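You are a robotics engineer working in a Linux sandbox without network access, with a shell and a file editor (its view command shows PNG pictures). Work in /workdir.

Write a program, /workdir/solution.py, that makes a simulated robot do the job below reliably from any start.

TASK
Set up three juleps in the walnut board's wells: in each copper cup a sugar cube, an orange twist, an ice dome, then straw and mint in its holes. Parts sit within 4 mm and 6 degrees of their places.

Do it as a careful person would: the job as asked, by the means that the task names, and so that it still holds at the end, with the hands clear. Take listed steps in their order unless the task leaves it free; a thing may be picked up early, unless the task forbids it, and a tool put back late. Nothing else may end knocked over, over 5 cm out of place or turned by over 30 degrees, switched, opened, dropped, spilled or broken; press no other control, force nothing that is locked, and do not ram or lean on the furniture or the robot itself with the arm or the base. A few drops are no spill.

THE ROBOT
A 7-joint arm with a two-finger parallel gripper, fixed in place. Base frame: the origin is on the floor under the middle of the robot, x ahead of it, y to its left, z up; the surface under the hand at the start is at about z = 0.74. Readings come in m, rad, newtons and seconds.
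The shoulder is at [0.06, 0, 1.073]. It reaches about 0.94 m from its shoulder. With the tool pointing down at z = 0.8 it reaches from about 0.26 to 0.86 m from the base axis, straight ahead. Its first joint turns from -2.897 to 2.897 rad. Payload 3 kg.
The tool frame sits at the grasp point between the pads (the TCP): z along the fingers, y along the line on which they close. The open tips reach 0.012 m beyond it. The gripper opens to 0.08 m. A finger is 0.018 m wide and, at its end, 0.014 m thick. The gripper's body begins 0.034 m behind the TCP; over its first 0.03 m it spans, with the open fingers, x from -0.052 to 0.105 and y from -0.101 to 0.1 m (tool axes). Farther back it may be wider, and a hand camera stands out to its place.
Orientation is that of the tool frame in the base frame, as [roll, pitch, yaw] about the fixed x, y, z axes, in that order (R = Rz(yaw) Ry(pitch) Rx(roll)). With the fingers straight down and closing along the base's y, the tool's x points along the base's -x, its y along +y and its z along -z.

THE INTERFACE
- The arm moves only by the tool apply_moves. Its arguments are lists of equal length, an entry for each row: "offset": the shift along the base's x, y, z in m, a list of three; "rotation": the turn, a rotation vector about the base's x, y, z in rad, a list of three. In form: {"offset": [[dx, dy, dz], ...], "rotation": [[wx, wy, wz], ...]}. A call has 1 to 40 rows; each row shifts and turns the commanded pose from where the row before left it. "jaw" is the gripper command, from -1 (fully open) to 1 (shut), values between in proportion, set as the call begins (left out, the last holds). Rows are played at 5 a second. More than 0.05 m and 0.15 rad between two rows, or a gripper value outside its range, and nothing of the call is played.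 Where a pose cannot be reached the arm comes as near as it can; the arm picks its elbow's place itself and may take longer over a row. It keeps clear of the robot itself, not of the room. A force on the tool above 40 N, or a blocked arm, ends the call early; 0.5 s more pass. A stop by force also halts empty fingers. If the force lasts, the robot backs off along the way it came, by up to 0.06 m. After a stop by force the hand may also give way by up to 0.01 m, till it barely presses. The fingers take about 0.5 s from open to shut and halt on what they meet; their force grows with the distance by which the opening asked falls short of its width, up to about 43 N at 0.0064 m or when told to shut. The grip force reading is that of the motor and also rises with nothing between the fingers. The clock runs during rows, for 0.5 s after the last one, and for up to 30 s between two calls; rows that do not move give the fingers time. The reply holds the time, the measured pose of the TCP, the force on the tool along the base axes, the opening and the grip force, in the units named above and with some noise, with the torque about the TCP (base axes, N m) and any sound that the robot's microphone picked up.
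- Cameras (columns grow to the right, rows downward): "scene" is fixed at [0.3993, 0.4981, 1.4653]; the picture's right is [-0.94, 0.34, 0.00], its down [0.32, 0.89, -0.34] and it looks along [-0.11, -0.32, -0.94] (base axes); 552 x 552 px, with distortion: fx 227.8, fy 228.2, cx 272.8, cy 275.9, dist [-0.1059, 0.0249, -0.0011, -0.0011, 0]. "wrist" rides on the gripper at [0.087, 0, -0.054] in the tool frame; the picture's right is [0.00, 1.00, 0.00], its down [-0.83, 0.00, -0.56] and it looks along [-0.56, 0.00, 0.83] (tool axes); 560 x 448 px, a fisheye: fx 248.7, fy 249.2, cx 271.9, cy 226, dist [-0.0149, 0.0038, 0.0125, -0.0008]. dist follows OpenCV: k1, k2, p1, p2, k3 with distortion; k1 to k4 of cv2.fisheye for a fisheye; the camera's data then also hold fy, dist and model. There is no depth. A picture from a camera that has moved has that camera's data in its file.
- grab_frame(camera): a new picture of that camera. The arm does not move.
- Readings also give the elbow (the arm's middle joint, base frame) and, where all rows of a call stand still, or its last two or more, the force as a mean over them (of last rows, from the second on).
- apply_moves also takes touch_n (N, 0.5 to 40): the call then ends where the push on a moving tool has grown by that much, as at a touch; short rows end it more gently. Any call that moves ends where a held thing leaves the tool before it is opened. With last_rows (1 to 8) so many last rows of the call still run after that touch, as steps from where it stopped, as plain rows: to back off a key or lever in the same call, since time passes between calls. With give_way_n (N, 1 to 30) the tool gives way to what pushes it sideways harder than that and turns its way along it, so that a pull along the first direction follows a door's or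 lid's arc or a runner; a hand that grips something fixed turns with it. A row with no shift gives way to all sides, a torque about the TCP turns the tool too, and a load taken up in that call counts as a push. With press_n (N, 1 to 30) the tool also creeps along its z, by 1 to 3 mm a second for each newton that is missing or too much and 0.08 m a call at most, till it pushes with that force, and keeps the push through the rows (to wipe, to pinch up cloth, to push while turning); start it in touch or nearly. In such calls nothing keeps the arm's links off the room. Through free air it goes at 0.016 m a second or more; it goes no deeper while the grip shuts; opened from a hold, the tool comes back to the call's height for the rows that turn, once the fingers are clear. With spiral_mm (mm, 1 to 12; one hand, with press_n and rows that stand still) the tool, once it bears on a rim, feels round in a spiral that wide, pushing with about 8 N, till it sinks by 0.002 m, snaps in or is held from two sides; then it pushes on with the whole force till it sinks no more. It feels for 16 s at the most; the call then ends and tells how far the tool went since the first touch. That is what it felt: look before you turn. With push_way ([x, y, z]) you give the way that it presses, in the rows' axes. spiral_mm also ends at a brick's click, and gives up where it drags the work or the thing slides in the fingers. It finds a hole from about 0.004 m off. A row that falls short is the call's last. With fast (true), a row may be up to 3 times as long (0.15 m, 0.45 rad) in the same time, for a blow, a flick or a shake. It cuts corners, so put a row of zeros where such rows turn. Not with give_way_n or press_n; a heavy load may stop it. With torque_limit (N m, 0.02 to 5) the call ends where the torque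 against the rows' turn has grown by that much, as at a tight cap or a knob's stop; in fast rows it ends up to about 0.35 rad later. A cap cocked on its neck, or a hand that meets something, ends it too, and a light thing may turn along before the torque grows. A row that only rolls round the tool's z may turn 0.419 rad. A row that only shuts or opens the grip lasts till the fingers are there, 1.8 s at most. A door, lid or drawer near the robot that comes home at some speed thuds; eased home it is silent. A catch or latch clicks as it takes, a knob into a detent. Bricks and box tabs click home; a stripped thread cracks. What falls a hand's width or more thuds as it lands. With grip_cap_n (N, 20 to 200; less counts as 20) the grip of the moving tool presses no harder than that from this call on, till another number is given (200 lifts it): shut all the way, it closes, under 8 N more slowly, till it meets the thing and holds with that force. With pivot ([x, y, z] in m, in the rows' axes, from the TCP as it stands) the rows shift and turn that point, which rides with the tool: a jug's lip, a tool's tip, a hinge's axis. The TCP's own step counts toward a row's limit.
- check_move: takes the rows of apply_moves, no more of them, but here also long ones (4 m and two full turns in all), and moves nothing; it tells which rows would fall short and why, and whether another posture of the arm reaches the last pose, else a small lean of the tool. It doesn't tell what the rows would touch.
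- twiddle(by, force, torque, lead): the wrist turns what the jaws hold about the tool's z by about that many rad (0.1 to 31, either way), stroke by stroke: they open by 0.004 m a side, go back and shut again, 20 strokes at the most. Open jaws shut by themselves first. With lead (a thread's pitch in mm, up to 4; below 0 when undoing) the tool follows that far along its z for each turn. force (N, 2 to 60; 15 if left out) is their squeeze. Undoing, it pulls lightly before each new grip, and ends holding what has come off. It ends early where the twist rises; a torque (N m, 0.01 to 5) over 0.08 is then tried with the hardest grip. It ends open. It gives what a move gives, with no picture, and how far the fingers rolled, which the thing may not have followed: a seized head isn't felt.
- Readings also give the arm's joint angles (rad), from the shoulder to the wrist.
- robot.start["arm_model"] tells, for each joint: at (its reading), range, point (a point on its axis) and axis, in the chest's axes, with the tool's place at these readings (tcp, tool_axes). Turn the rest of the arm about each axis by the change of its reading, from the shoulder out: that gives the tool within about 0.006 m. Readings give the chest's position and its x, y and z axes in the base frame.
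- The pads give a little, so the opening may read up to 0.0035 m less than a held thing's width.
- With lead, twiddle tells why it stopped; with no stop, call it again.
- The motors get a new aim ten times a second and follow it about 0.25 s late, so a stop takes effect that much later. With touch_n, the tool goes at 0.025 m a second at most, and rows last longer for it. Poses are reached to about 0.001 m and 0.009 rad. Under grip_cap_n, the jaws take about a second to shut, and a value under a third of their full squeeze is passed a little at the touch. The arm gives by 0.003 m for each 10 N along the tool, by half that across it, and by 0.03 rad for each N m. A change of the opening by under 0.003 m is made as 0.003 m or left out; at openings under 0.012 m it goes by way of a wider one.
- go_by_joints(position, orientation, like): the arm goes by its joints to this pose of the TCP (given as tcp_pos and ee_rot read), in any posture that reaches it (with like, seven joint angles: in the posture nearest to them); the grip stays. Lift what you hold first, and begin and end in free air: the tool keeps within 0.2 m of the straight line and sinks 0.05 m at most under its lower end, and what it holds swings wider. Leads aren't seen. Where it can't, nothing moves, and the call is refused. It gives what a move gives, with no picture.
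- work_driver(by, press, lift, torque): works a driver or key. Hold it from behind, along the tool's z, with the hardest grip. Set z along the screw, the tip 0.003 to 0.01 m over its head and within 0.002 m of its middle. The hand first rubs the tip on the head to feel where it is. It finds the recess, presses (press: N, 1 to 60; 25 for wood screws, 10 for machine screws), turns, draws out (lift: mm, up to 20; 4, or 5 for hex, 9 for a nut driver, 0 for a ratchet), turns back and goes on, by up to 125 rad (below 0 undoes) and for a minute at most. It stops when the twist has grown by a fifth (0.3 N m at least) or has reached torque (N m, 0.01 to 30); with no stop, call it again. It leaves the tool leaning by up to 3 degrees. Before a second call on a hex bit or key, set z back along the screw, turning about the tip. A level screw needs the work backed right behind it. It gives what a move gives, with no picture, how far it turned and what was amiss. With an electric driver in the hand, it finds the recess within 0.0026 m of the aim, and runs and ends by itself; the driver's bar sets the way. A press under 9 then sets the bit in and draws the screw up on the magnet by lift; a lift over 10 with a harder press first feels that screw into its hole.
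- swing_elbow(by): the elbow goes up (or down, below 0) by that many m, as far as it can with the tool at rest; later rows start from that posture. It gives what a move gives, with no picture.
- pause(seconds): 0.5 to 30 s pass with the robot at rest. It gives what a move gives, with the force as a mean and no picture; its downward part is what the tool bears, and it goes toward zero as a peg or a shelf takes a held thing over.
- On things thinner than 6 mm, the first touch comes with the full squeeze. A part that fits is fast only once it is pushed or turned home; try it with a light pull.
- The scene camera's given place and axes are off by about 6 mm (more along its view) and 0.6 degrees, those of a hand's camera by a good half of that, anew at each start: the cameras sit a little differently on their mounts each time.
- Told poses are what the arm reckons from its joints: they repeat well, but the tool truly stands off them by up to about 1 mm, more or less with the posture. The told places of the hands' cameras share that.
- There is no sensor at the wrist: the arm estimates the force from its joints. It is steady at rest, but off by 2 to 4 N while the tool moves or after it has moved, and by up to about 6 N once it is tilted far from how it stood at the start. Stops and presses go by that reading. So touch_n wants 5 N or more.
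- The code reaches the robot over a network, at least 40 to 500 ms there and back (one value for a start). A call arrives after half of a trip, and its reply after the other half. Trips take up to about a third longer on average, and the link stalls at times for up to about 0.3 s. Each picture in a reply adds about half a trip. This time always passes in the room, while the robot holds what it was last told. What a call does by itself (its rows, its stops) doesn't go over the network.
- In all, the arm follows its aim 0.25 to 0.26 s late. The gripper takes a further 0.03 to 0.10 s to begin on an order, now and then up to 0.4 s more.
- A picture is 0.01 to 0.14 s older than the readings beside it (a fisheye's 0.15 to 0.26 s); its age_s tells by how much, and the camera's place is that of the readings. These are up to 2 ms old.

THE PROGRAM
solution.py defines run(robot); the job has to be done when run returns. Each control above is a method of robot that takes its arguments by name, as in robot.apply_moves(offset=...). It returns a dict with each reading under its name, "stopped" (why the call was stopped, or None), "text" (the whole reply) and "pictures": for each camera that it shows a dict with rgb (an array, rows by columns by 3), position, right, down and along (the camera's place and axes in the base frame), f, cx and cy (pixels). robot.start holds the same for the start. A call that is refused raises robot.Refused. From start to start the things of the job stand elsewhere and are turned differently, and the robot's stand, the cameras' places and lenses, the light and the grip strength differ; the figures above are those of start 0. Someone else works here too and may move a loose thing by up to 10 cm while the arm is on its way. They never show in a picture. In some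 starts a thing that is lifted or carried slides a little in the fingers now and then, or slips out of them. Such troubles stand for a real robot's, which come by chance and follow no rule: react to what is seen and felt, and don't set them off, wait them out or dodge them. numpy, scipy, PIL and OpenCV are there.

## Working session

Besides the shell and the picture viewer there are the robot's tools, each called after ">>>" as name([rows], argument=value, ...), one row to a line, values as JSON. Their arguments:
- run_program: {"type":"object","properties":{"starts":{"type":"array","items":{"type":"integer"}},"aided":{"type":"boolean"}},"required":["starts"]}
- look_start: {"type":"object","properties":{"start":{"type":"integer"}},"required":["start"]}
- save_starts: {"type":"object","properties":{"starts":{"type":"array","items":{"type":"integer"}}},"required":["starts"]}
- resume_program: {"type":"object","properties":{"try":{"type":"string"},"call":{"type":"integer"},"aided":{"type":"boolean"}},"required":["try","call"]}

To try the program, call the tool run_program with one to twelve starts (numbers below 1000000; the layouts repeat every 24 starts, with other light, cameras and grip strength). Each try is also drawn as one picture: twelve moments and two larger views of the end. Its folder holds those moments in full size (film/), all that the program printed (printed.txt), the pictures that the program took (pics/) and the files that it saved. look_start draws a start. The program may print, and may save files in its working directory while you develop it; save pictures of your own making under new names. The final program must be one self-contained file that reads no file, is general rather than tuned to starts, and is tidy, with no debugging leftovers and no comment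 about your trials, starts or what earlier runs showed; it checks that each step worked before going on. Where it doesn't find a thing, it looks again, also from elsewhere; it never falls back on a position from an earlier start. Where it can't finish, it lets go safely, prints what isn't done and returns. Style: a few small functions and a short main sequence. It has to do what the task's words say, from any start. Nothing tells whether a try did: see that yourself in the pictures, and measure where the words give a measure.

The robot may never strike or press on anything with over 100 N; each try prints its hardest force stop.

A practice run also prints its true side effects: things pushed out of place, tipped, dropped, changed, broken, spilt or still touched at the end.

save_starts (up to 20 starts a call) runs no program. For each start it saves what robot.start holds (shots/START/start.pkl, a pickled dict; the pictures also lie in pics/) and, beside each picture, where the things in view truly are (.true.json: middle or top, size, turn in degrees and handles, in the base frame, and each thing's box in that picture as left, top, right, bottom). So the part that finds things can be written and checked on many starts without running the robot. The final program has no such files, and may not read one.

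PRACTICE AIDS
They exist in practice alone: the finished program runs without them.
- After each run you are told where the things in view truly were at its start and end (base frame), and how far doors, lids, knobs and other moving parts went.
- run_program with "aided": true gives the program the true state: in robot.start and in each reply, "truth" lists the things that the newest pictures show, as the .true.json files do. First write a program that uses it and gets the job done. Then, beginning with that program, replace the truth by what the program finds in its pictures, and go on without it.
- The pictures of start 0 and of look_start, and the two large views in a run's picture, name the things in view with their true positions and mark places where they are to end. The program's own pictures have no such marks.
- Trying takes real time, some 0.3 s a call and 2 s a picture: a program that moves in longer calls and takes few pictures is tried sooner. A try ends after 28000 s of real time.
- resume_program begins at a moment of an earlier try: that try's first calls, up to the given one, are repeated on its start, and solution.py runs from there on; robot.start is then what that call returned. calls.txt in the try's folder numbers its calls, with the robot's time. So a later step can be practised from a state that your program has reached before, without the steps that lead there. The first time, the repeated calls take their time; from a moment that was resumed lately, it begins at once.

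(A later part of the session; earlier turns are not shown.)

```bash
cd /workdir; cat src/g_room.py src/h_plan.py
```

```text
# ------------------------------------------------------------------ what stands on the counter

class Pair:
    """The heights that two pictures, taken side by side from one level, show by stereo."""
    CELL, LEVEL, RANGE = 0.0013, COUNTER - 0.012, 128

    def __init__(self, a, b):
        self.lens, base = a.place, apart(a.place, b.place)
        along = heading(bearing(b.place - a.place))
        self.axes = self.CELL * np.array([np.cross(UP, along), along])
        self.corner = at_height(a.place, self.LEVEL) - np.array([277, 231 + self.RANGE]) @ self.axes
        rows, columns = np.indices((554, 540 + self.RANGE), np.int16)
        plane = np.dstack([rows, columns]) @ np.float32(self.axes) + np.float32(self.corner)
        spots = [picture.pixels(plane) for picture in (a, b)]
        lift = np.uint8(np.clip(110 * np.sqrt(np.arange(256) / 50), 0, 255))
        left, right = (lift[picture.at(picture.rgb, at)] for picture, at in zip((a, b), spots))
        matcher = cv2.StereoSGBM_create(0, self.RANGE, 5, P1=300, P2=2400, disp12MaxDiff=1, uniquenessRatio=10,
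                                        speckleWindowSize=60, speckleRange=2, mode=cv2.STEREO_SGBM_MODE_SGBM_3WAY)
        shift = np.float32(matcher.compute(left, right)) / 16
        free = [cv2.erode(p.at(p.free, at), np.ones((7, 7))) > 0 for p, at in zip((a, b), spots)]
        known = (shift > 0) & free[0] & free[1][rows, np.clip(columns - np.int16(shift), 0, columns)]
        points = plane + (np.float32(self.lens) - plane) * (shift / (float(base / self.CELL) + shift))[..., None]
        self.rise = np.float16(np.where(known, points[..., 2] - COUNTER, np.nan))
        raised = points[..., 2] > COUNTER + 0.012
        self.points = thinned(np.vstack([points[::2, ::2][(known & raised)[::2, ::2]],
                                         points[::12, ::12][(known & ~raised)[::12, ::12]]]), 0.003)

    def gap(self, points):
        """How far below the points the surface is seen, along the lines of sight; nan where unknown."""
        spot = self.lens + (points - self.lens) * ((self.LEVEL - self.lens[2]) / (points[:, 2:] - self.lens[2]))
        cells = np.round(self.axes @ (spot - self.corner).T / self.CELL ** 2)
        return points[:, 2] - COUNTER - ndimage.map_coordinates(np.float32(self.rise), cells, order=0, cval=np.nan)


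def surfaces(pictures):
    """Points on the counter and on what stands there, where the stereo pairs of a row of pictures agree."""
    pairs = [Pair(a, b) for a, b in zip(pictures, pictures[1:])
             if 0.03 < apart(a.place, b.place) < 0.12 and abs(a.place[2] - b.place[2]) < 0.004]
    kept = []
    for points in np.array_split(thinned(np.vstack([pair.points for pair in pairs]), 0.003), 8):
        gaps = np.array([pair.gap(points) for pair in pairs])
        agree, through = (np.abs(gaps) < 0.005).sum(0), (gaps > 0.012).sum(0)
        kept.append(points[(agree >= 3) & (agree > 0.8 * through)])
    return np.vstack(kept)


def plain_marble(pictures, middle):
    """A map of where the counter shows bright and without colour."""
    return blend(pictures, (ramp(p.light, -0.75, -0.45) * ramp(np.hypot(p.red, p.blue), 0.2, 0.12) for p in pictures),
                 Grid(middle, Relief.REACH, 0.004).points(COUNTER))


def hand_skin(width):
    """Points on the fingers, the gripper's body, the camera and the wrist, in the tool frame."""
    boxes = [([-0.021, -0.102, -0.044], [0.021, 0.102, -0.034], 0.005),
             ([-0.032, -0.104, -0.1], [0.032, 0.104, -0.042], 0.006),
             ([-0.052, -0.021, -0.085], [0.11, 0.021, -0.041], 0.006)]
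    for side in (-1, 1):
        for back, front, thick in ((0.002, FINGERTIP, 0.015), (-0.01, 0.002, 0.02), (-0.034, -0.01, 0.026)):
            boxes.append(([-PAD[0], side * width / 2, back], [PAD[0], side * (width / 2 + thick), front], 0.004))
    wrist = [radius * circle(40) - back * UP for back, radius in zip(np.arange(0.1, 0.3, 0.01), [0.047] * 5 + [0.062] * 15)]
    return np.vstack([box_skin(*box) for box in boxes] + wrist)


def tray_rim(parts, margin, height):
    """Points on the rim of the low tray in which these parts lie."""
    if len(parts) < 2:
        return np.zeros((0, 3))
    middle, size, angle = cv2.minAreaRect(np.float32([part.foot[:2] for part in parts]))
    half = np.r_[np.divide(size, 2) + margin, 0.0]
    points = box_skin(-half, half, 0.0015)
    points = points[(np.abs(points) > half - 0.005)[:, :2].any(1)]
    return Pose(at_height(middle, COUNTER + height), turn(np.radians(angle) * UP))(points)


class Relief:
    """The height of everything on the counter, to keep the hand and its load clear of it."""
    REACH = 0.8
    MARGINS = (0.0, 0.003, 0.006, 0.010, 0.016)
    FINES = (12.0, 3.0, 1.2, 0.5, 0.2)

    def __init__(self, points, plain, parts, middle, far):
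        self.grid = Grid(middle, self.REACH, 0.002)
        self.counter = cv2.morphologyEx(self.drawn(points), cv2.MORPH_CLOSE, self.disc(0.02)) > 0
        self.counter &= cv2.resize(plain, self.counter.shape) > 0.5
        own = cv2.dilate(self.drawn(np.vstack([part.pose(skin(part.kind)) for part in parts])), self.disc(0.011))
        small, domes = ([part for part in parts if part.kind in kinds] for kinds in ((CUBE, TWIST), (DOME,)))
        self.rims = self.drawn(np.vstack([tray_rim(small, 0.028, 0.009), tray_rim(domes, 0.039, 0.012)]))
        dish = cv2.dilate(self.drawn(np.reshape([part.pose(0.025 * UP) for part in small], (-1, 3))), self.disc(0.05))
        self.taken = (dish > 0) | (own > COUNTER + 0.06)
        points = points[points[:, 2] > np.maximum(np.maximum(own + 0.015, dish), COUNTER + 0.018)[self.cells(points)]]
        area = self.patch_area(points)
        cards = points[((points - middle) @ far > 0.15) & (points[:, 2] > COUNTER + 0.045) & (area > 0.002)][::3]
        self.fixed = self.drawn(points[area > 0.00012])
        for rise in np.arange(0, 0.22, 0.005):  # the tops of the leaning cards lie too near the camera for stereo
            higher = cards + rise * (UP + np.tan(np.radians(30)) * far)
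            self.fixed = np.maximum(self.fixed, self.drawn(higher[higher[:, 2] < 1.01]))
        block = [part.pose(0.036 * UP) for part in parts if part.kind in (STRAW, MINT) and part.way[2] > 0.99]
        self.fixed = np.maximum(cv2.dilate(self.fixed, np.ones((2, 2))),
                                cv2.dilate(self.drawn(np.reshape(block, (-1, 3))), self.disc(0.012)))
        self.stand(parts)

    def patch_area(self, points):
        """The area of the connected patch that each point belongs to. Tiny patches are noise."""
        patches = cv2.morphologyEx(np.uint8(self.drawn(points) > 0), cv2.MORPH_CLOSE, np.ones((3, 3)))
        labels = cv2.connectedComponents(patches)[1]
        return np.bincount(labels.ravel())[labels[self.cells(points)]] * self.grid.cell ** 2

    def disc(self, radius):
        size = 2 * int(np.ceil(radius / self.grid.cell)) + 1
        return cv2.getStructuringElement(cv2.MORPH_ELLIPSE, (size, size))

    def cells(self, points):
        cells = np.clip(np.round(self.grid.cells(points)).astype(int), 0, self.grid.size - 1)
        return cells[..., 1], cells[..., 0]

    def drawn(self, points):
        image = np.zeros((self.grid.size, self.grid.size), np.float32)
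        np.maximum.at(image, self.cells(points), points[:, 2].astype(np.float32))
        return image

    def stand(self, parts):
        """Takes these parts as standing among the fixed things."""
        heights = np.maximum(self.fixed, self.drawn(np.vstack([part.pose(skin(part.kind)) for part in parts])))
        self.ceilings = [cv2.dilate(heights, self.disc(margin)) + margin for margin in self.MARGINS]
        return self

    def fine(self, points):
        """A cost that grows as the points come near to anything, or to what stands above them."""
        if points[:, 2].min() < COUNTER + 0.001:
            return np.inf
        cells = self.cells(points)
        depths = [(ceiling[cells] - points[:, 2]).max() for ceiling in self.ceilings]
        return (sum(fine * (0.3 + 0.7 * ramp(depth, 0, 0.015)) for fine, depth in zip(self.FINES, depths) if depth > 0)
                + 2 * ramp((self.rims[cells] - points[:, 2]).max(), 0.002, 0.006))

    def open_spots(self):
        """Places on the bare counter, those with the most room round them first."""
        def room(blocked):
            return cv2.distanceTransform(np.uint8(~blocked), cv2.DIST_L2, 5) * self.grid.cell

        level = np.minimum(room(~self.counter), room(self.taken | (self.ceilings[0] > 0)))
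        return self.grid.peaks(np.minimum(level, 0.09) + 0.2 * np.minimum(room(self.ceilings[0] > COUNTER + 0.04), 0.2)
                               + 0.01 * level, 0.06, 0.02, COUNTER, most=60)

    def headroom(self, points):
        """How far the points have to be raised to pass over everything."""
        return (np.maximum(self.ceilings[-1][self.cells(points)], COUNTER + 0.03) - points[:, 2]).max()


# ------------------------------------------------------------------ choosing a grip

def tips(pose):
    """The corners of the fingertips, seen along the line on which they close."""
    return pose([[-PAD[0], 0, FINGERTIP], [PAD[0], 0, FINGERTIP]])


def grasp_on(kind, tilt, yaw):
    """The tool's pose in a part's frame. Leaves, and things taken aslant, are held nearer to the fingertips."""
    return Pose(kind.grip * UP, facing(yaw, tilt)).backed(0.004 * (kind is MINT or abs(tilt) > 0.5))


def girth(part, tool):
    """How wide a part is between the pads of a tool at this pose. A stalk's crown is a little flattened."""
    return part.kind.width * (1 - 0.2 * (part.kind is MINT) * (part.way @ tool.R[:, 1]) ** 2)


def crown_grasps(stalk):
    """Tool poses that take a lying stalk by its leaves from any side, with the fingers beside its stem,
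    each with a cost for how near to the pads' edges it holds them."""
    crown, options = stalk.pose(CROWN * UP), []
    for yaw, tilt, roll in product(ALL_ROUND, (0.0, 0.25, -0.25, 0.5, -0.5, 0.75, -0.75), (0.0, 0.2, -0.2)):
        R = facing(yaw, tilt) @ turn([roll, 0.0, 0.0])
        stem = np.outer(np.linspace(-0.06, -0.01, 26), stalk.way @ R)
        stem = stem[np.abs(stem[:, 1]) > 0.010]
        for aside, depth in product((0.0, 0.006, -0.006, 0.0125, -0.0125), (0.001, 0.0065)):
            pose = Pose(crown - R @ [aside, 0.0, depth], R)
            beside = np.maximum(np.abs(stem[:, 0] + aside) - PAD[0], stem[:, 2] + depth - FINGERTIP)
            if (beside[np.abs(stem[:, 1]) < 0.036] > STEM_RADIUS + 0.001).all():
                options.append((pose, 0.5 * abs(roll) + 60 * abs(aside) + 100 * depth + 0.6 * (abs(aside) > PAD[0])))
    return options


def parting(kind):
    """The opening that lets go of a part."""
    return kind.opening if kind in (CUP, DOME, MINT) else kind.width + 0.005


def release_pose(kind, seat, grasp):
    """The tool's pose for letting go of a part over its seat, the fingertips just clear of the cup or the straw."""
    pose = seat @ grasp
    if kind in (CUP, STRAW) or (kind is MINT and abs(pose.R[:, 0] @ seat.R[:, 0]) > 0.99):
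        return pose
    top = seat.p[2] + (STICK + 0.003 if kind is MINT else CUP_HEIGHT - kind.seat[2] + 0.0015)
    return pose.shifted(UP * (top - tips(pose)[:, 2].min()))


def sight_line(grasp):
    """Points between the camera and the foot of a held stick, in the tool frame."""
    return np.linspace(LENS, grasp.inverse()(0.03 * UP), 40)[:-4]


class Planner:
    """Weighs tool poses by the room round the hand and by the arm's reach."""
    LIMIT = 11.0

    def __init__(self, joints, relief):
        self.joints, self.relief, self.shunned = joints, relief, []

    def cost(self, pose, hand):
        lean = np.arccos(np.clip(-pose.R[2, 2], -1, 1))
        if lean > 1.55:
            return np.inf
        failed = sum(np.linalg.norm(pose.p - other.p) < 0.012 and np.abs(pose.R - other.R).max() < 0.4
                     for other in self.shunned)
        return max(self.relief.fine(pose(hand)), self.relief.fine(pose.backed(0.04)(hand))) + 0.3 * lean ** 2 + 3 * failed

    def strain(self, pose, rise):
        """The cost of reaching a pose, and the same pose this much higher, with the arm."""
        postures = []
        for near in (pose, pose.backed(0.03), pose.shifted(rise * UP)):
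            postures.append(self.joints.solve(near))
            if postures[-1] is None:
                return np.inf
        forearm = self.joints.forearm(postures[0])
        return self.relief.fine(forearm) + 0.3 * self.relief.fine(forearm - 0.03 * UP) + 2 * ramp(postures[0][3], 0.8, 0.5)

    def costs(self, poses, hand, rise=0.025, within=4.0, extra=0.0):
        """The cost of each pose; those out of reach, and those much worse than the best, count as impossible."""
        costs, best = np.array([self.cost(pose, hand) for pose in poses]) + extra, np.inf
        for k in np.argsort(costs):
            costs[k] += self.strain(poses[k], rise) if costs[k] < min(self.LIMIT, best + within) else np.inf
            best = min(best, costs[k])
        return np.where(costs < self.LIMIT, costs, np.inf)

    def best(self, options, opening):
        """The least cost among poses that each bring a cost of their own, and the pose that has it."""
        poses, extra = zip(*options)
        costs = self.costs(poses, hand_skin(opening), within=0.0, extra=extra)
        return costs.min(), poses[costs.argmin()]

    def grasp(self, part, seat, at_pick, at_seat):
        """The cost of the best way to take a part to its seat, the grasp, and the seat's turn that goes with it,
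        given what else stands about at either end."""
        kind, best = part.kind, (np.inf, None, 0.0)
        yaws, rise = np.array(kind.sides), 0.07 if kind in (DOME, STRAW, MINT) else 0.025
        spin = np.abs(wrap(yaws[:, None] - yaws))
        alike = np.abs(wrap(spin, 2 * np.pi / kind.turns)) < 1e-6
        turning = np.where(alike, 0.0 if kind.turns == ROUND else 0.3 * (spin > 0.1), np.inf)
        picking, seating = self.among(at_pick), self.among(at_seat)
        for rank, tilt in enumerate(kind.tilts):
            grasps = [grasp_on(kind, tilt, yaw) for yaw in yaws]
            if 0.15 * rank < best[0]:
                pick = picking.costs([part.pose @ grasp for grasp in grasps], hand_skin(kind.opening)) + 0.15 * rank
                if pick.min() < best[0]:
                    hand = np.vstack([hand_skin(parting(kind))] + [sight_line(grasps[0])] * (kind is MINT))
                    total = pick[:, None] + turning + seating.costs([release_pose(kind, seat, g) for g in grasps], hand, rise)
                    i, j = np.unravel_index(total.argmin(), total.shape)
                    best = min(best, (total[i, j], grasps[i], yaws[j] - yaws[i]), key=lambda option: option[0])
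        return best

    def among(self, parts):
        """A planner for which these parts stand about."""
        planner = copy(self)
        planner.relief = copy(self.relief).stand(parts)
        return planner
```

```bash
cd /workdir; cat src/i_hand.py src/j_count.py
```

```text
# ------------------------------------------------------------------ moving, looking and gripping

class Trouble(Exception):
    """Something that keeps a step from going as planned."""


class Missing(Trouble):
    """A trouble that another go at the step wouldn't mend."""


class Hand(Arm):
    """The arm with its camera and its load. It keeps clear of what its relief holds."""

    def __init__(self, robot):
        super().__init__(robot)
        self.mount, self.white, self.relief = np.zeros(6), None, None
        self.load = self.held = None
        self.sights, self.dice = [], np.random.default_rng(0)

    def shape(self):
        """Points on the hand and its load, in the tool frame."""
        load = [self.held(skin(self.load.kind, 0.004))] if self.load else []
        return np.vstack([hand_skin(self.width)] + load)

    def headroom(self, pose, shape):
        return self.relief.headroom(pose(shape)) if self.relief else 0.0

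    def holds(self, kind):
        """A straw is held too lightly for the grip force to tell; the camera checks on that."""
        return abs(self.width - kind.width) < 0.004 and (self.squeeze > 3 or kind is STRAW)

    def check_load(self):
        if self.load and not self.holds(self.load.kind):
            raise Trouble(f"a {self.load.kind.name} slipped from the fingers")

    def go(self, *poses, **options):
        arrived = self.move(*poses, **options)
        self.check_load()
        if not arrived:
            raise Trouble("the arm was stopped on its way")

    def within_reach(self, pose):
        """The pose, drawn towards the middle of the arm's range as far as it has to be."""
        way = heading(self.joints.azimuth(pose.p)) * np.sign(0.55 - apart(pose.p, self.joints.shoulder))
        nearer = (pose.shifted(pull * way) for pull in np.arange(0, 0.3, 0.015))
        return next((near for near in nearer if self.joints.solve(near) is not None), pose)

    def pass_over(self, goal):
        """Goes to a pose, over whatever stands in the way; tells whether the joints could follow."""
        shape, path = self.shape(), [self.aim] + self.steps(self.aim, goal, 0.015)
        rises, way = [self.headroom(pose, shape) for pose in path], []
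        if max(rises) > 0.001:
            level = max(pose.p[2] + max(rise, 0.0) for pose, rise in zip(path, rises))
            way = [self.within_reach(Pose(at_height(end.p, level), end.R)) for end in (self.aim, self.aim, goal, goal)]
        arrived = self.move(*way, goal, goal, goal, goal)
        self.check_load()
        if self.stopped:
            raise Trouble("the arm met something on its way")
        return arrived

    def aloft(self, pose):
        """A pose like this one, high over the counter and at an easy reach."""
        return self.within_reach(Pose(at_height(self.joints.shoulder, 1.09) + 0.47 * heading(self.joints.azimuth(pose.p)),
                                      pose.R))

    def travel(self, goal):
        """Goes to a pose; where the arm has wound itself up on the way, it unwinds high over the counter."""
        if self.pass_over(goal) and self.joints.swivel(self.q) < 0.5 and abs(self.q[0]) < 2.6:
            return
        if self.pass_over(self.aloft(self.aim)) or self.pose.p[2] > 0.97:
            self.by_joints(self.aloft(goal))
        if not self.pass_over(goal):
            raise Trouble("the arm couldn't get to a place")

    def frame(self):
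        self.rest()
        self.check_load()
        data = self.robot.grab_frame(camera="wrist")["pictures"]["wrist"]
        self.sights.append((self.pose.R, told_axes(data)))
        return data, self.pose, self.width

    def snap(self):
        """A picture, with the tool's pose as the camera's data tell it, which is finer than the arm's reading."""
        data, pose, width = self.frame()
        tool = Pose(pose.p, told_axes(data).T @ tool_from_camera(self.sights)[0])
        return Picture(data, tool, width, self.mount, self.white)

    def level(self, axes):
        """Rocks the wrist until it comes to rest along these axes, more exactly than it can be told to."""
        goal = Pose(self.aim.p, tool_from_camera(self.sights)[1] @ axes)
        for slack in np.linspace(0.0006, 0.0012, 300):
            if (np.linalg.norm(self.pose.R[:, 2] - goal.R[:, 2]) < slack + 0.0004
                    and np.linalg.norm(self.snap().tool.R[:, 2] - axes[:, 2]) < slack):
                return
            self.go(Pose(goal.p, turn(self.dice.uniform(-0.04, 0.04, 3)) @ goal.R), goal)

    def settle(self, goal, slack=0.0004):
        """Nudges the load until its foot stands over the goal's, making up for the play in the joints."""
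        for allowed in np.linspace(slack, 2 * slack, 16):
            miss = goal.p - (self.pose @ self.held).p
            if np.hypot(*miss[:2]) < allowed:
                return
            self.go(self.aim.shifted(np.clip(0.8 * miss, -0.002, 0.002) * [1, 1, 0]))

    def viewpoint(self, lens, yaw, tilt):
        """The pose that takes the camera to a place, or as near as the arm and the things on the counter let it."""
        azimuth, shape = self.joints.azimuth(lens), self.shape()
        yaw = azimuth + np.clip(0.8 + wrap(yaw - azimuth - 0.8), -1.85, 3.45)
        way = heading(azimuth) * np.sign(0.55 - apart(lens, self.joints.shoulder))
        for pull, lean in product(np.arange(0, 0.3, 0.02), (0.0, 0.15, 0.3)):
            R = turn(lean * np.cross(UP, way)) @ facing(yaw, tilt)
            pose = Pose(lens + pull * way - R @ LENS, R)
            pose = pose.shifted(UP * max(self.headroom(pose, shape), 0.0))
            if self.joints.solve(pose) is not None:
                return pose
        return self.aim

    def look(self, lens, yaw, tilt=0.0):
        self.travel(self.viewpoint(lens, yaw, tilt))
        return self.snap()

    def look_round(self, spot, yaw, height=0.16, spread=0.3):
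        """Three pictures of a spot from above, facing along yaw unless another way gets nearer."""
        best = (np.inf, [])
        for aside in (0.0, 0.5 * np.pi, -0.5 * np.pi, np.pi):
            lenses = spot + height * (UP + spread * np.array([[-1.1, 1, 0], [-1.1, -1, 0], [0.4, 0, 0]])
                                      @ turn((yaw + aside) * UP).T)
            poses = [self.viewpoint(lens, yaw + aside, -0.15) for lens in lenses]
            miss = sum(2 * apart(pose(LENS), lens) + 0.5 * (pose(LENS) - lens)[2] for pose, lens in zip(poses, lenses))
            best = min(best, (miss + 0.01 * abs(aside), poses), key=lambda option: option[0])
            if best[0] < 0.03:
                break
        pictures = []
        for pose in best[1]:
            self.travel(pose)
            pictures.append(self.snap())
        return pictures

    def firmness(self):
        """The grip force, as the mean of a few readings."""
        readings = []
        for _ in range(4):
            self.play(self.aim)
            readings.append(self.squeeze)
        return np.mean(readings)

    def pinch_lightly(self, kind):
        """The jaws stop only roughly where asked, and would crush a straw if asked for less than its width.
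        So they close to about that width until they happen to bite, and the bite lasts through a small lift."""
        here = self.aim
        for spare in np.r_[np.linspace(0.0004, 0.0001, 30), np.linspace(0.0001, 0.0, 15)]:
            self.open(kind.pinch + spare, rows=5)
            if self.squeeze > 0.9 and self.firmness() > 1.3:
                self.go(here.shifted(0.004 * UP))
                if self.firmness() > 1.1:
                    self.go(here)
                    return True
                self.go(here)
            elif self.width < kind.width - 0.0008:
                return False
            self.open(kind.opening - 0.003)
        return False

    def grip(self, part, grasp):
        """Closes on a part and works out how it sits between the pads."""
        if part.kind is STRAW:
            caught = self.pinch_lightly(STRAW)
        else:
            self.open(part.kind.pinch)
            self.go(self.aim)
            caught = self.holds(part.kind)
        if not caught:
            raise Trouble(f"the fingers missed a {part.kind.name}")
        off = self.snap().tool.inverse() @ part.pose @ grasp
        self.load = part
        self.held = Pose(off.p * [1, 0, 1], turn(turn_vector(off.R) * [0, 1, 0])) @ grasp.inverse()

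    def release(self):
        """Lets go, and draws the fingers back. A stalk is first loosened, so that it can't fall sideways."""
        part, self.load = self.load, None
        part.pose = self.pose @ self.held
        if part.kind is MINT:
            self.open(self.width + 0.0012, rows=4)
        self.open(parting(part.kind))
        self.go(self.aim, self.aim.backed(0.04), stride=0.015)


# ------------------------------------------------------------------ knowing the counter

class Counter:
    """The board, the parts that lie loose, and those that have been put in their places."""

    def __init__(self, hand, middle, far):
        self.hand, self.middle, self.far = hand, middle, far
        self.board, self.loose, self.placed = None, [], [{}, {}, {}]
        self.planner = None

    def things(self, *but):
        placed = [part for well in self.placed for part in well.values()]
        return [part for part in [self.board, *self.loose, *placed] if part not in but]

    def refresh(self):
        self.hand.relief.stand(self.things(self.hand.load))

    def host(self, kind, well):
        """What carries a part of this kind, or None while that is missing."""
        return self.board if kind is CUP else self.placed[well].get(DOME if kind in (STRAW, MINT) else CUP)

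    def seat(self, kind, well):
        host = self.host(kind, well)
        axes = turn((host if host.kind is DOME else self.board).yaw * UP)
        return Pose(host.foot + axes @ (np.array(kind.seat) + [(kind is CUP) * (well - 1) * WELL_PITCH, 0, 0]), axes)

    def plan(self, part, seat, host=None):
        """The cost of taking a part to a seat, the grasp, and the turn of the seat that goes with it."""
        open_host = host if part.kind in (CUBE, TWIST, DOME) else None
        return self.planner.grasp(part, seat, self.things(part), self.things(part, open_host))

    def choose(self, poses, part):
        """The cost of the best of the tool's poses at a part, and that pose."""
        return self.planner.among(self.things(part)).best(poses, part.kind.opening)

    def note(self, kind, pictures, middle, reach):
        """Replaces what was known of a kind's loose parts round a place by what the pictures show."""
        placed = [well[kind] for well in self.placed if kind in well]
        kept = [part for part in self.loose if part.kind is kind and apart(part.middle, middle) >= reach]
        seen = [part.face(self.far - np.pi / 2) if kind in (CUBE, TWIST, DOME) else part
                for part in find(kind, pictures, middle, reach)
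                if all(np.linalg.norm(part.middle - other.middle) > 0.015 for other in placed + kept)]
        self.loose = [part for part in self.loose if part.kind is not kind] + (seen + kept)[:3 - len(placed)]

    def look_about(self, kind, spot):
        """Looks for the loose parts of a kind round a place where one has got to."""
        self.hand.open(0.06)
        pictures = self.hand.look_round(at_height(spot, COUNTER), self.hand.joints.split(self.hand.aim)[1], 0.28)
        self.note(kind, pictures, spot, 0.17)
        self.refresh()

    def sweep(self, shift=0.0):
        """Pictures of the whole working area, taken in rows."""
        far, left = heading(self.far), heading(self.far + np.pi / 2)
        rows = ((-0.21, np.linspace(0.32, -0.38, 11), 0.0), (-0.03, np.linspace(-0.38, 0.32, 11), 0.0),
                (0.1, np.linspace(0.26, -0.3, 9), np.pi))
        return [self.hand.look(self.middle + (depth + shift + 0.02 * (-1) ** k) * far + side * left + 1.07 * UP,
                               self.far + yaw, -0.25)
                for depth, sides, yaw in rows for k, side in enumerate(sides)]

    def search(self, kinds, pictures):
        for kind in kinds:
            self.note(kind, pictures, self.middle - 0.1 * heading(self.far) - 0.03 * heading(self.far + np.pi / 2), 0.45)


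def overview(hand, shift):
    """Frames from high over the counter, all round the front of the robot."""
    frames = []
    for azimuth, radius, yaw in ((-0.1, 0.42, 0), (0.15, 0.55, 0.7), (0.4, 0.45, 0), (0.6, 0.58, -0.7),
                                 (0.85, 0.45, 0), (1.05, 0.58, 0.7), (1.35, 0.45, 0)):
        lens = at_height(hand.joints.shoulder, 1.14) + (radius + shift) * heading(azimuth)
        hand.travel(hand.viewpoint(lens, azimuth + yaw, -0.15))
        frames.append(hand.frame())
    return frames


def survey(hand):
    """Measures the camera's mount, then finds the parts and all that stands round them."""
    for shift in (0.0, 0.06, -0.05):
        frames = overview(hand, shift)
        hand.white = white_of([frame[0] for frame in frames])
        pictures = [Picture(*frame, hand.mount, hand.white) for frame in frames]
        hand.mount = calibrate(pictures)
        domes = np.array([dome.foot for dome in find(DOME, pictures, np.array([0.45, 0.3, 0.0]), 0.55)[:3]])
        if len(domes) >= 2:
            break
    else:
        raise Trouble("the ice domes are nowhere to be seen")
    middle = at_height(domes.mean(0), 0.0)
    row = np.linalg.svd((domes - domes.mean(0))[:, :2])[2][0]
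    counter = Counter(hand, middle, bearing(middle) + wrap(bearing(row) + np.pi / 2 - bearing(middle), np.pi))
    for shift in (0.0, -0.05):
        pictures = counter.sweep(shift)
        boards = find(BOARD, pictures, middle - 0.12 * heading(counter.far), 0.4)
        if boards:
            break
    else:
        raise Trouble("the board is nowhere to be seen")
    counter.board = boards[0].face(counter.far - np.pi / 2)
    counter.search(KINDS[1:], pictures)
    hand.relief = Relief(surfaces(pictures), plain_marble(pictures, middle), counter.things(), middle,
                         heading(counter.far))
    counter.planner = Planner(hand.joints, hand.relief)
    return counter
```

```bash
cd /workdir; cat src/k_job.py
```

```text
# ------------------------------------------------------------------ taking a part

def look_closely(counter, part, yaw):
    """Measures a loose part from near by; raises Trouble if it isn't where it was."""
    hand, kind = counter.hand, part.kind
    hand.open(max(kind.opening, 0.05))
    pictures = hand.look_round(part.middle + 0.04 * UP * (kind in (CUP, DOME, STRAW)), yaw, 0.2 if kind is MINT else 0.16)
    seen = [other for other in find(kind, pictures, part.middle, 0.02)
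            if np.linalg.norm(other.middle - part.middle) < 0.006 and other.way @ part.way > 0.99]
    if not seen:
        counter.look_about(kind, part.middle)
        raise Trouble(f"a {kind.name} isn't where it was")
    spin = turn_vector(seen[0].pose.R.T @ part.pose.R)[2]
    part.pose = seen[0].pose.spun(spin - wrap(spin, 2 * np.pi / max(kind.turns, 2)) * (kind.turns != ROUND))


def approach(hand, part, grasp):
    hand.open(part.kind.opening)
    hand.travel((part.pose @ grasp).backed(0.04))
    hand.raise_elbow()


def take(counter, part, grasp):
    """Goes the last way to a part, grips it and lifts it."""
    hand, goal = counter.hand, part.pose @ grasp
    try:
        if not hand.feel(goal) and np.linalg.norm(hand.pose.p - goal.p) > 0.003:
            raise Trouble(f"the fingers met something beside a {part.kind.name}")
        hand.grip(part, grasp)
    except Trouble:
        counter.planner.shunned.append(goal)
        hand.open(part.kind.opening)
        hand.move(goal.backed(0.04), stride=0.015)
        raise
    counter.refresh()
    hand.go(hand.aim.shifted(0.008 * UP), hand.aim.shifted((0.03 if part.kind in (CUP, DOME) else 0.05) * UP), stride=0.015)


def fetch(counter, part, grasp):
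    """Looks at a loose part and takes it, if it still lies there when the hand arrives."""
    hand = counter.hand
    for _ in range(2):
        look_closely(counter, part, hand.joints.split(part.pose @ grasp)[1])
        approach(hand, part, grasp)
        if still_shows(hand.snap(), part):
            break
    take(counter, part, grasp)
    hand.snap()


def showings(hand, pose):
    """Tool poses, turned like this one, that show the foot of the load against bare marble; the nearest first."""
    low, shape = pose.R @ hand.held(0.015 * UP), hand.shape()
    sight = low - pose.R @ LENS
    for spot in sorted(hand.relief.open_spots()[:14], key=lambda spot: apart(spot, pose.p)):
        nears = (Pose(spot + sight * height / sight[2] - low, pose.R) for height in (0.05, 0.08, 0.12))
        yield from islice((near for near in nears
                           if hand.headroom(near, shape) <= 0 and hand.joints.solve(near) is not None), 1)


def measure_load(hand, pose):
    """Finds out how a cup, straw or stalk hangs from the fingers while the tool is turned like this pose."""
    kind = hand.load.kind
    for near in islice(chain([pose] * (kind is MINT), showings(hand, pose)), 4):
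        hand.travel(near)
        picture = hand.snap()
        guess = picture.tool @ hand.held
        seen = fit_held_cup(picture, guess) if kind is CUP else fit_held(picture, kind, guess)
        if seen.quality > 0.65:
            hand.held = picture.tool.inverse() @ seen.pose
            return
    raise Trouble(f"a {kind.name} doesn't hang as it should")


def set_down(counter, pose):
    """Lowers the load to a pose on the counter and leaves it there."""
    hand = counter.hand
    goal = pose @ hand.held.inverse()
    goal = goal.shifted(UP * max(COUNTER + 0.003 - tips(goal)[:, 2].min(), 0.0))
    hand.travel(goal.shifted(0.04 * UP))
    hand.feel(goal)
    hand.release()
    counter.refresh()


def put_back(counter):
    """Takes the load back to where it came from."""
    hand, part = counter.hand, counter.hand.load
    if part.kind in (STRAW, MINT) and part.way[2] > 0.9:
        thread_in(hand, part.pose)
        hand.release()
    else:
        set_down(counter, part.pose)


def lay_out(counter, stalk, seat):
    """Lays a stalk that is hard to get at on the bare counter, so that it can be taken from there to its seat."""
    hand = counter.hand
    cost, pose = counter.choose(crown_grasps(stalk), stalk)
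    if cost == np.inf:
        raise Trouble("a mint stalk is out of reach")
    grasp, level = stalk.pose.inverse() @ pose, heading(bearing(stalk.way))
    flat = turn(swing(stalk.way, unit(level + 0.11 * UP))) @ stalk.pose.R
    for spot, yaw in product(hand.relief.open_spots()[:12], ALL_ROUND[::3]):
        laid = Part(MINT, spot)
        laid.pose = Pose(spot + 0.004 * UP - 0.07 * turn(yaw * UP) @ level, turn(yaw * UP) @ flat)
        if (hand.relief.fine(laid.pose(skin(MINT, 0.004)) + 0.005 * UP) < 0.1
                and counter.choose([laid.pose @ grasp], stalk)[0] < 1.0 and counter.plan(laid, seat)[0] < 1.5):
            break
    else:
        raise Trouble("there is no room to lay a mint stalk out")
    fetch(counter, stalk, grasp)
    set_down(counter, laid.pose)
    counter.note(MINT, hand.look_round(stalk.middle, hand.joints.split(hand.aim)[1], 0.22), stalk.middle, 0.06)
    counter.refresh()


# ------------------------------------------------------------------ putting a part in its place

def over(hand, seat, height):
    """The tool's pose that holds its load this high over where it is let go."""
    return release_pose(hand.load.kind, seat, hand.held.inverse()).shifted(height * UP)


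def feel_in(hand, seat, depth):
    """Lowers the load into an opening this deep; tells whether it went in, and else lifts it off the rim again."""
    hand.settle(seat)
    hand.feel(hand.aim.shifted(UP * (over(hand, seat, 0.0).p[2] - hand.aim.p[2])))
    hand.snap()
    if hand.pose.p[2] - over(hand, seat, 0.0).p[2] < 0.005:
        return True
    sunk = seat.p[2] + depth - (hand.pose @ hand.held).p[2]
    hand.held = hand.held.shifted(np.clip(sunk - 0.001, -0.003, 0.003) * hand.held.R[:, 2])
    hand.go(hand.aim.shifted(UP * (0.01 + max(sunk, 0.0))))
    return False


def set_cup(hand, seat):
    """Centres a cup over its well by sight and lowers it, trying a little to all sides if it catches."""
    seen = None
    for aside in 0.001 * np.vstack([np.zeros((3, 3)), 0.8 * circle(5), -1.5 * circle(7)]):
        if not seen or seen.quality < 0.6:
            measure_load(hand, over(hand, seat, 0.0))
            hand.travel(over(hand, seat, WELL_DEPTH + 0.018))
        hand.go(over(hand, seat, WELL_DEPTH + 0.008))
        picture = hand.snap()
        seen, well = fit_cup_and_well(picture, picture.tool @ hand.held, seat)
        if seen.quality > 0.6:
            hand.held, seat = picture.tool.inverse() @ seen.pose, well
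        hand.go(over(hand, seat.shifted(aside), WELL_DEPTH + 0.003))
        if feel_in(hand, seat.shifted(aside), WELL_DEPTH):
            return
    raise Trouble("a cup catches on the edge of its well")


def set_dome(hand, seat):
    depth = CUP_HEIGHT - DOME.seat[2]
    hand.travel(over(hand, seat, depth + 0.01))
    for aside in 0.002 * np.vstack([np.zeros(3), circle(4)]):
        hand.snap()
        hand.go(over(hand, seat.shifted(aside), depth - 0.002))
        if feel_in(hand, seat.shifted(aside), depth):
            return
    raise Trouble("an ice dome catches on its cup's rim")


def drop_in(hand, seat):
    """Holds a cube or twist just over its cup; a cube so level that it won't tumble as it lands."""
    hand.travel(over(hand, seat, 0.02))
    hand.snap()
    hand.go(over(hand, seat, 0.009))
    if hand.load.kind is CUBE:
        hand.level(over(hand, seat, 0.0).R)
    hand.feel(hand.aim.shifted(over(hand, seat, 0.0).p - hand.pose.p))
    hand.snap()


def thread_in(hand, seat):
    """Feeds a straw or stalk into its hole, having measured how it hangs from the fingers."""
    for aside in 0.0012 * np.vstack([np.zeros((2, 3)), circle(6)]):
        measure_load(hand, over(hand, seat, 0.09))
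        height = seat.p[2] + HOLE_DEPTH + 0.006 - (over(hand, seat, 0.0) @ hand.held).p[2]
        hand.travel(over(hand, seat, height + 0.012))
        hand.go(over(hand, seat.shifted(aside), height))
        hand.snap()
        if feel_in(hand, seat.shifted(aside), HOLE_DEPTH):
            return
    raise Trouble(f"a {hand.load.kind.name} doesn't find its hole")


def stand_up(counter, stalk, seat):
    """Takes a stalk from above, and leans it from the middle of its hole's floor on the wall away from the straw."""
    hand = counter.hand
    sides = [stalk.pose @ grasp_on(MINT, 0.0, bearing(seat.R[:, 0]) - stalk.yaw + yaw) for yaw in (0.0, np.pi)]
    cost, pose = counter.choose(sides, stalk)
    if cost == np.inf:
        raise Trouble("there is no room to stand a mint stalk up")
    grasp = stalk.pose.inverse() @ pose
    approach(hand, stalk, grasp)
    take(counter, stalk, grasp)
    stalk.pose = seat.spun(stalk.yaw - bearing(seat.R[:, 0]))
    thread_in(hand, stalk.pose)
    leaning = Pose(seat.p, turn(swing(UP, seat.R @ [-0.0015, 0, HOLE_DEPTH])) @ stalk.pose.R)
    hand.go(hand.aim.shifted(0.003 * UP), (leaning @ hand.held.inverse()).shifted(0.003 * UP), stride=0.004)
    hand.settle(seat)
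    hand.go(hand.aim.shifted(UP * (seat.p[2] - 0.0003 - (hand.pose @ hand.held).p[2])))
    hand.snap()
    hand.release()


def deliver(counter, part, seat):
    hand, kind = counter.hand, part.kind
    {CUP: set_cup, CUBE: drop_in, TWIST: drop_in, DOME: set_dome}.get(kind, thread_in)(hand, seat)
    hand.release()
    part.pose = seat


def bring(counter, kind, well):
    """Takes the handiest loose part of a kind to its seat at a well."""
    seat = counter.seat(kind, well)
    if not any(part.kind is kind for part in counter.loose):
        counter.search([kind], counter.sweep(-0.03))
    plans = [(*counter.plan(part, seat, counter.host(kind, well)), part) for part in counter.loose if part.kind is kind]
    if not plans:
        raise Missing(f"no {kind.name} can be found")
    cost, grasp, spin, part = min(plans, key=lambda option: option[0])
    if kind is MINT and cost > 3.5:
        stalk = min((option[3] for option in plans), key=lambda stalk: counter.choose(crown_grasps(stalk), stalk)[0])
        if cost == np.inf or counter.choose(crown_grasps(stalk), stalk)[0] < cost - 1:
            return lay_out(counter, stalk, seat)
    if cost == np.inf:
        raise Missing(f"a {kind.name} is out of reach")
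    fetch(counter, part, grasp)
    deliver(counter, part, seat.spun(spin))
    counter.loose.remove(part)
    counter.placed[well][kind] = part
    counter.refresh()


def reseat(counter, part, seat):
    """Lifts a cup, dome or straw that sits badly, and puts it in again."""
    cost, grasp, spin = counter.plan(part, seat)
    if cost == np.inf:
        raise Missing(f"a {part.kind.name} sits badly and is out of reach")
    approach(counter.hand, part, grasp)
    take(counter, part, grasp)
    deliver(counter, part, seat.spun(spin))


# ------------------------------------------------------------------ checking and setting right

def inspect(counter, kind, well):
    """The part as it stands at its seat, or None."""
    hand, seat = counter.hand, counter.seat(kind, well)
    hand.open(max(hand.width, 0.06))
    if kind in (STRAW, MINT):
        yaws = counter.board.yaw + np.array([0.25, 0.75, 1.25, 1.75]) * np.pi
        yaws = sorted(yaws, key=lambda yaw: wrap(yaw - hand.joints.azimuth(seat.p) - 0.8))
        stick = fit_planted(kind, [hand.look(seat.p + 0.195 * UP - 0.1 * heading(yaw), yaw, 0.3) for yaw in yaws], seat.p)
        return stick if stick.quality > 0.6 else None
    if kind in (CUBE, TWIST):
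        cup = counter.host(kind, well)
        seen = fit_in_cup(kind, hand.look_round(cup.pose(0.015 * UP), counter.board.yaw + np.pi / 2, 0.14, 0.06), cup, seat)
        return seen if seen.quality > (0.7 if kind is CUBE else 0.0) else None
    pictures = hand.look_round(seat(kind.outline[-1][0] * UP), hand.joints.split(hand.aim)[1], 0.14)
    return next(iter(find(kind, pictures, seat.p, 0.025, floor=seat.p[2])), None)


def error(part, seat):
    """How far a part is from its seat, as a share of the 4 mm and 6 degrees that are allowed."""
    turned = 0.0 if part.kind.turns == ROUND else wrap(part.yaw - bearing(seat.R[:, 0]), 2 * np.pi / part.kind.turns)
    return max(np.linalg.norm(part.foot - seat.p) / 0.004, apart(part.middle, seat.p) / 0.004,
               np.hypot(turned, np.arccos(min(part.way[2], 1.0))) / np.radians(6))


def check(counter, kind, well):
    """Looks at a part that has been put in; tells whether it is in its place, and else tries to set it right."""
    part, seat = counter.placed[well][kind], counter.seat(kind, well)
    seen = inspect(counter, kind, well)
    if not seen:
        del counter.placed[well][kind]
        counter.look_about(kind, seat.p)
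        raise Trouble(f"a {kind.name} didn't arrive in its place")
    if kind is TWIST:
        return True
    part.pose = seen.face(counter.board.yaw).pose if kind.turns != ROUND else seen.pose
    counter.refresh()
    if kind is CUBE or error(part, seat) < (0.98 if kind is MINT else 0.7):
        return True
    (stand_up if kind is MINT else reseat)(counter, part, seat)
    return False


def recover(counter, kind, well):
    """Frees the hand after a trouble, and finds out where its load has got to."""
    hand, part = counter.hand, counter.hand.load
    if part and hand.holds(part.kind):
        with suppress(Trouble):
            return put_back(counter)
    if hand.load:
        spot, hand.load = hand.pose.p, None
        hand.open(parting(part.kind))
        hand.move(hand.aim.backed(0.04))
        if part in counter.loose and apart(spot, counter.seat(kind, well).p) < 0.03:
            counter.loose.remove(part)
            counter.placed[well][kind] = part
        elif part in counter.loose:
            counter.loose.remove(part)
            counter.look_about(kind, spot)


def fit(counter, kind, well):
    """Brings a part of a kind to its place at a well; tells whether it is there."""
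    troubled = False
    for _ in range(14):
        try:
            if troubled:
                troubled = False
                recover(counter, kind, well)
            if kind not in counter.placed[well]:
                bring(counter, kind, well)
            elif check(counter, kind, well):
                return True
        except Trouble as trouble:
            print(trouble)
            troubled = True
            if isinstance(trouble, Missing):
                break
    return False


def run(robot):
    hand = Hand(robot)
    counter = survey(hand)
    steps = list(product((CUP, CUBE, TWIST, DOME), (2, 1, 0))) + [(kind, well) for well in (2, 1, 0) for kind in (STRAW, MINT)]
    for kind, well in steps:
        if not (counter.host(kind, well) and fit(counter, kind, well)):
            print(f"not done: the {kind.name} of julep {well + 1}")
    hand.travel(Pose(at_height(counter.board.foot, 1.1), facing(counter.far)))
    hand.snap()
```

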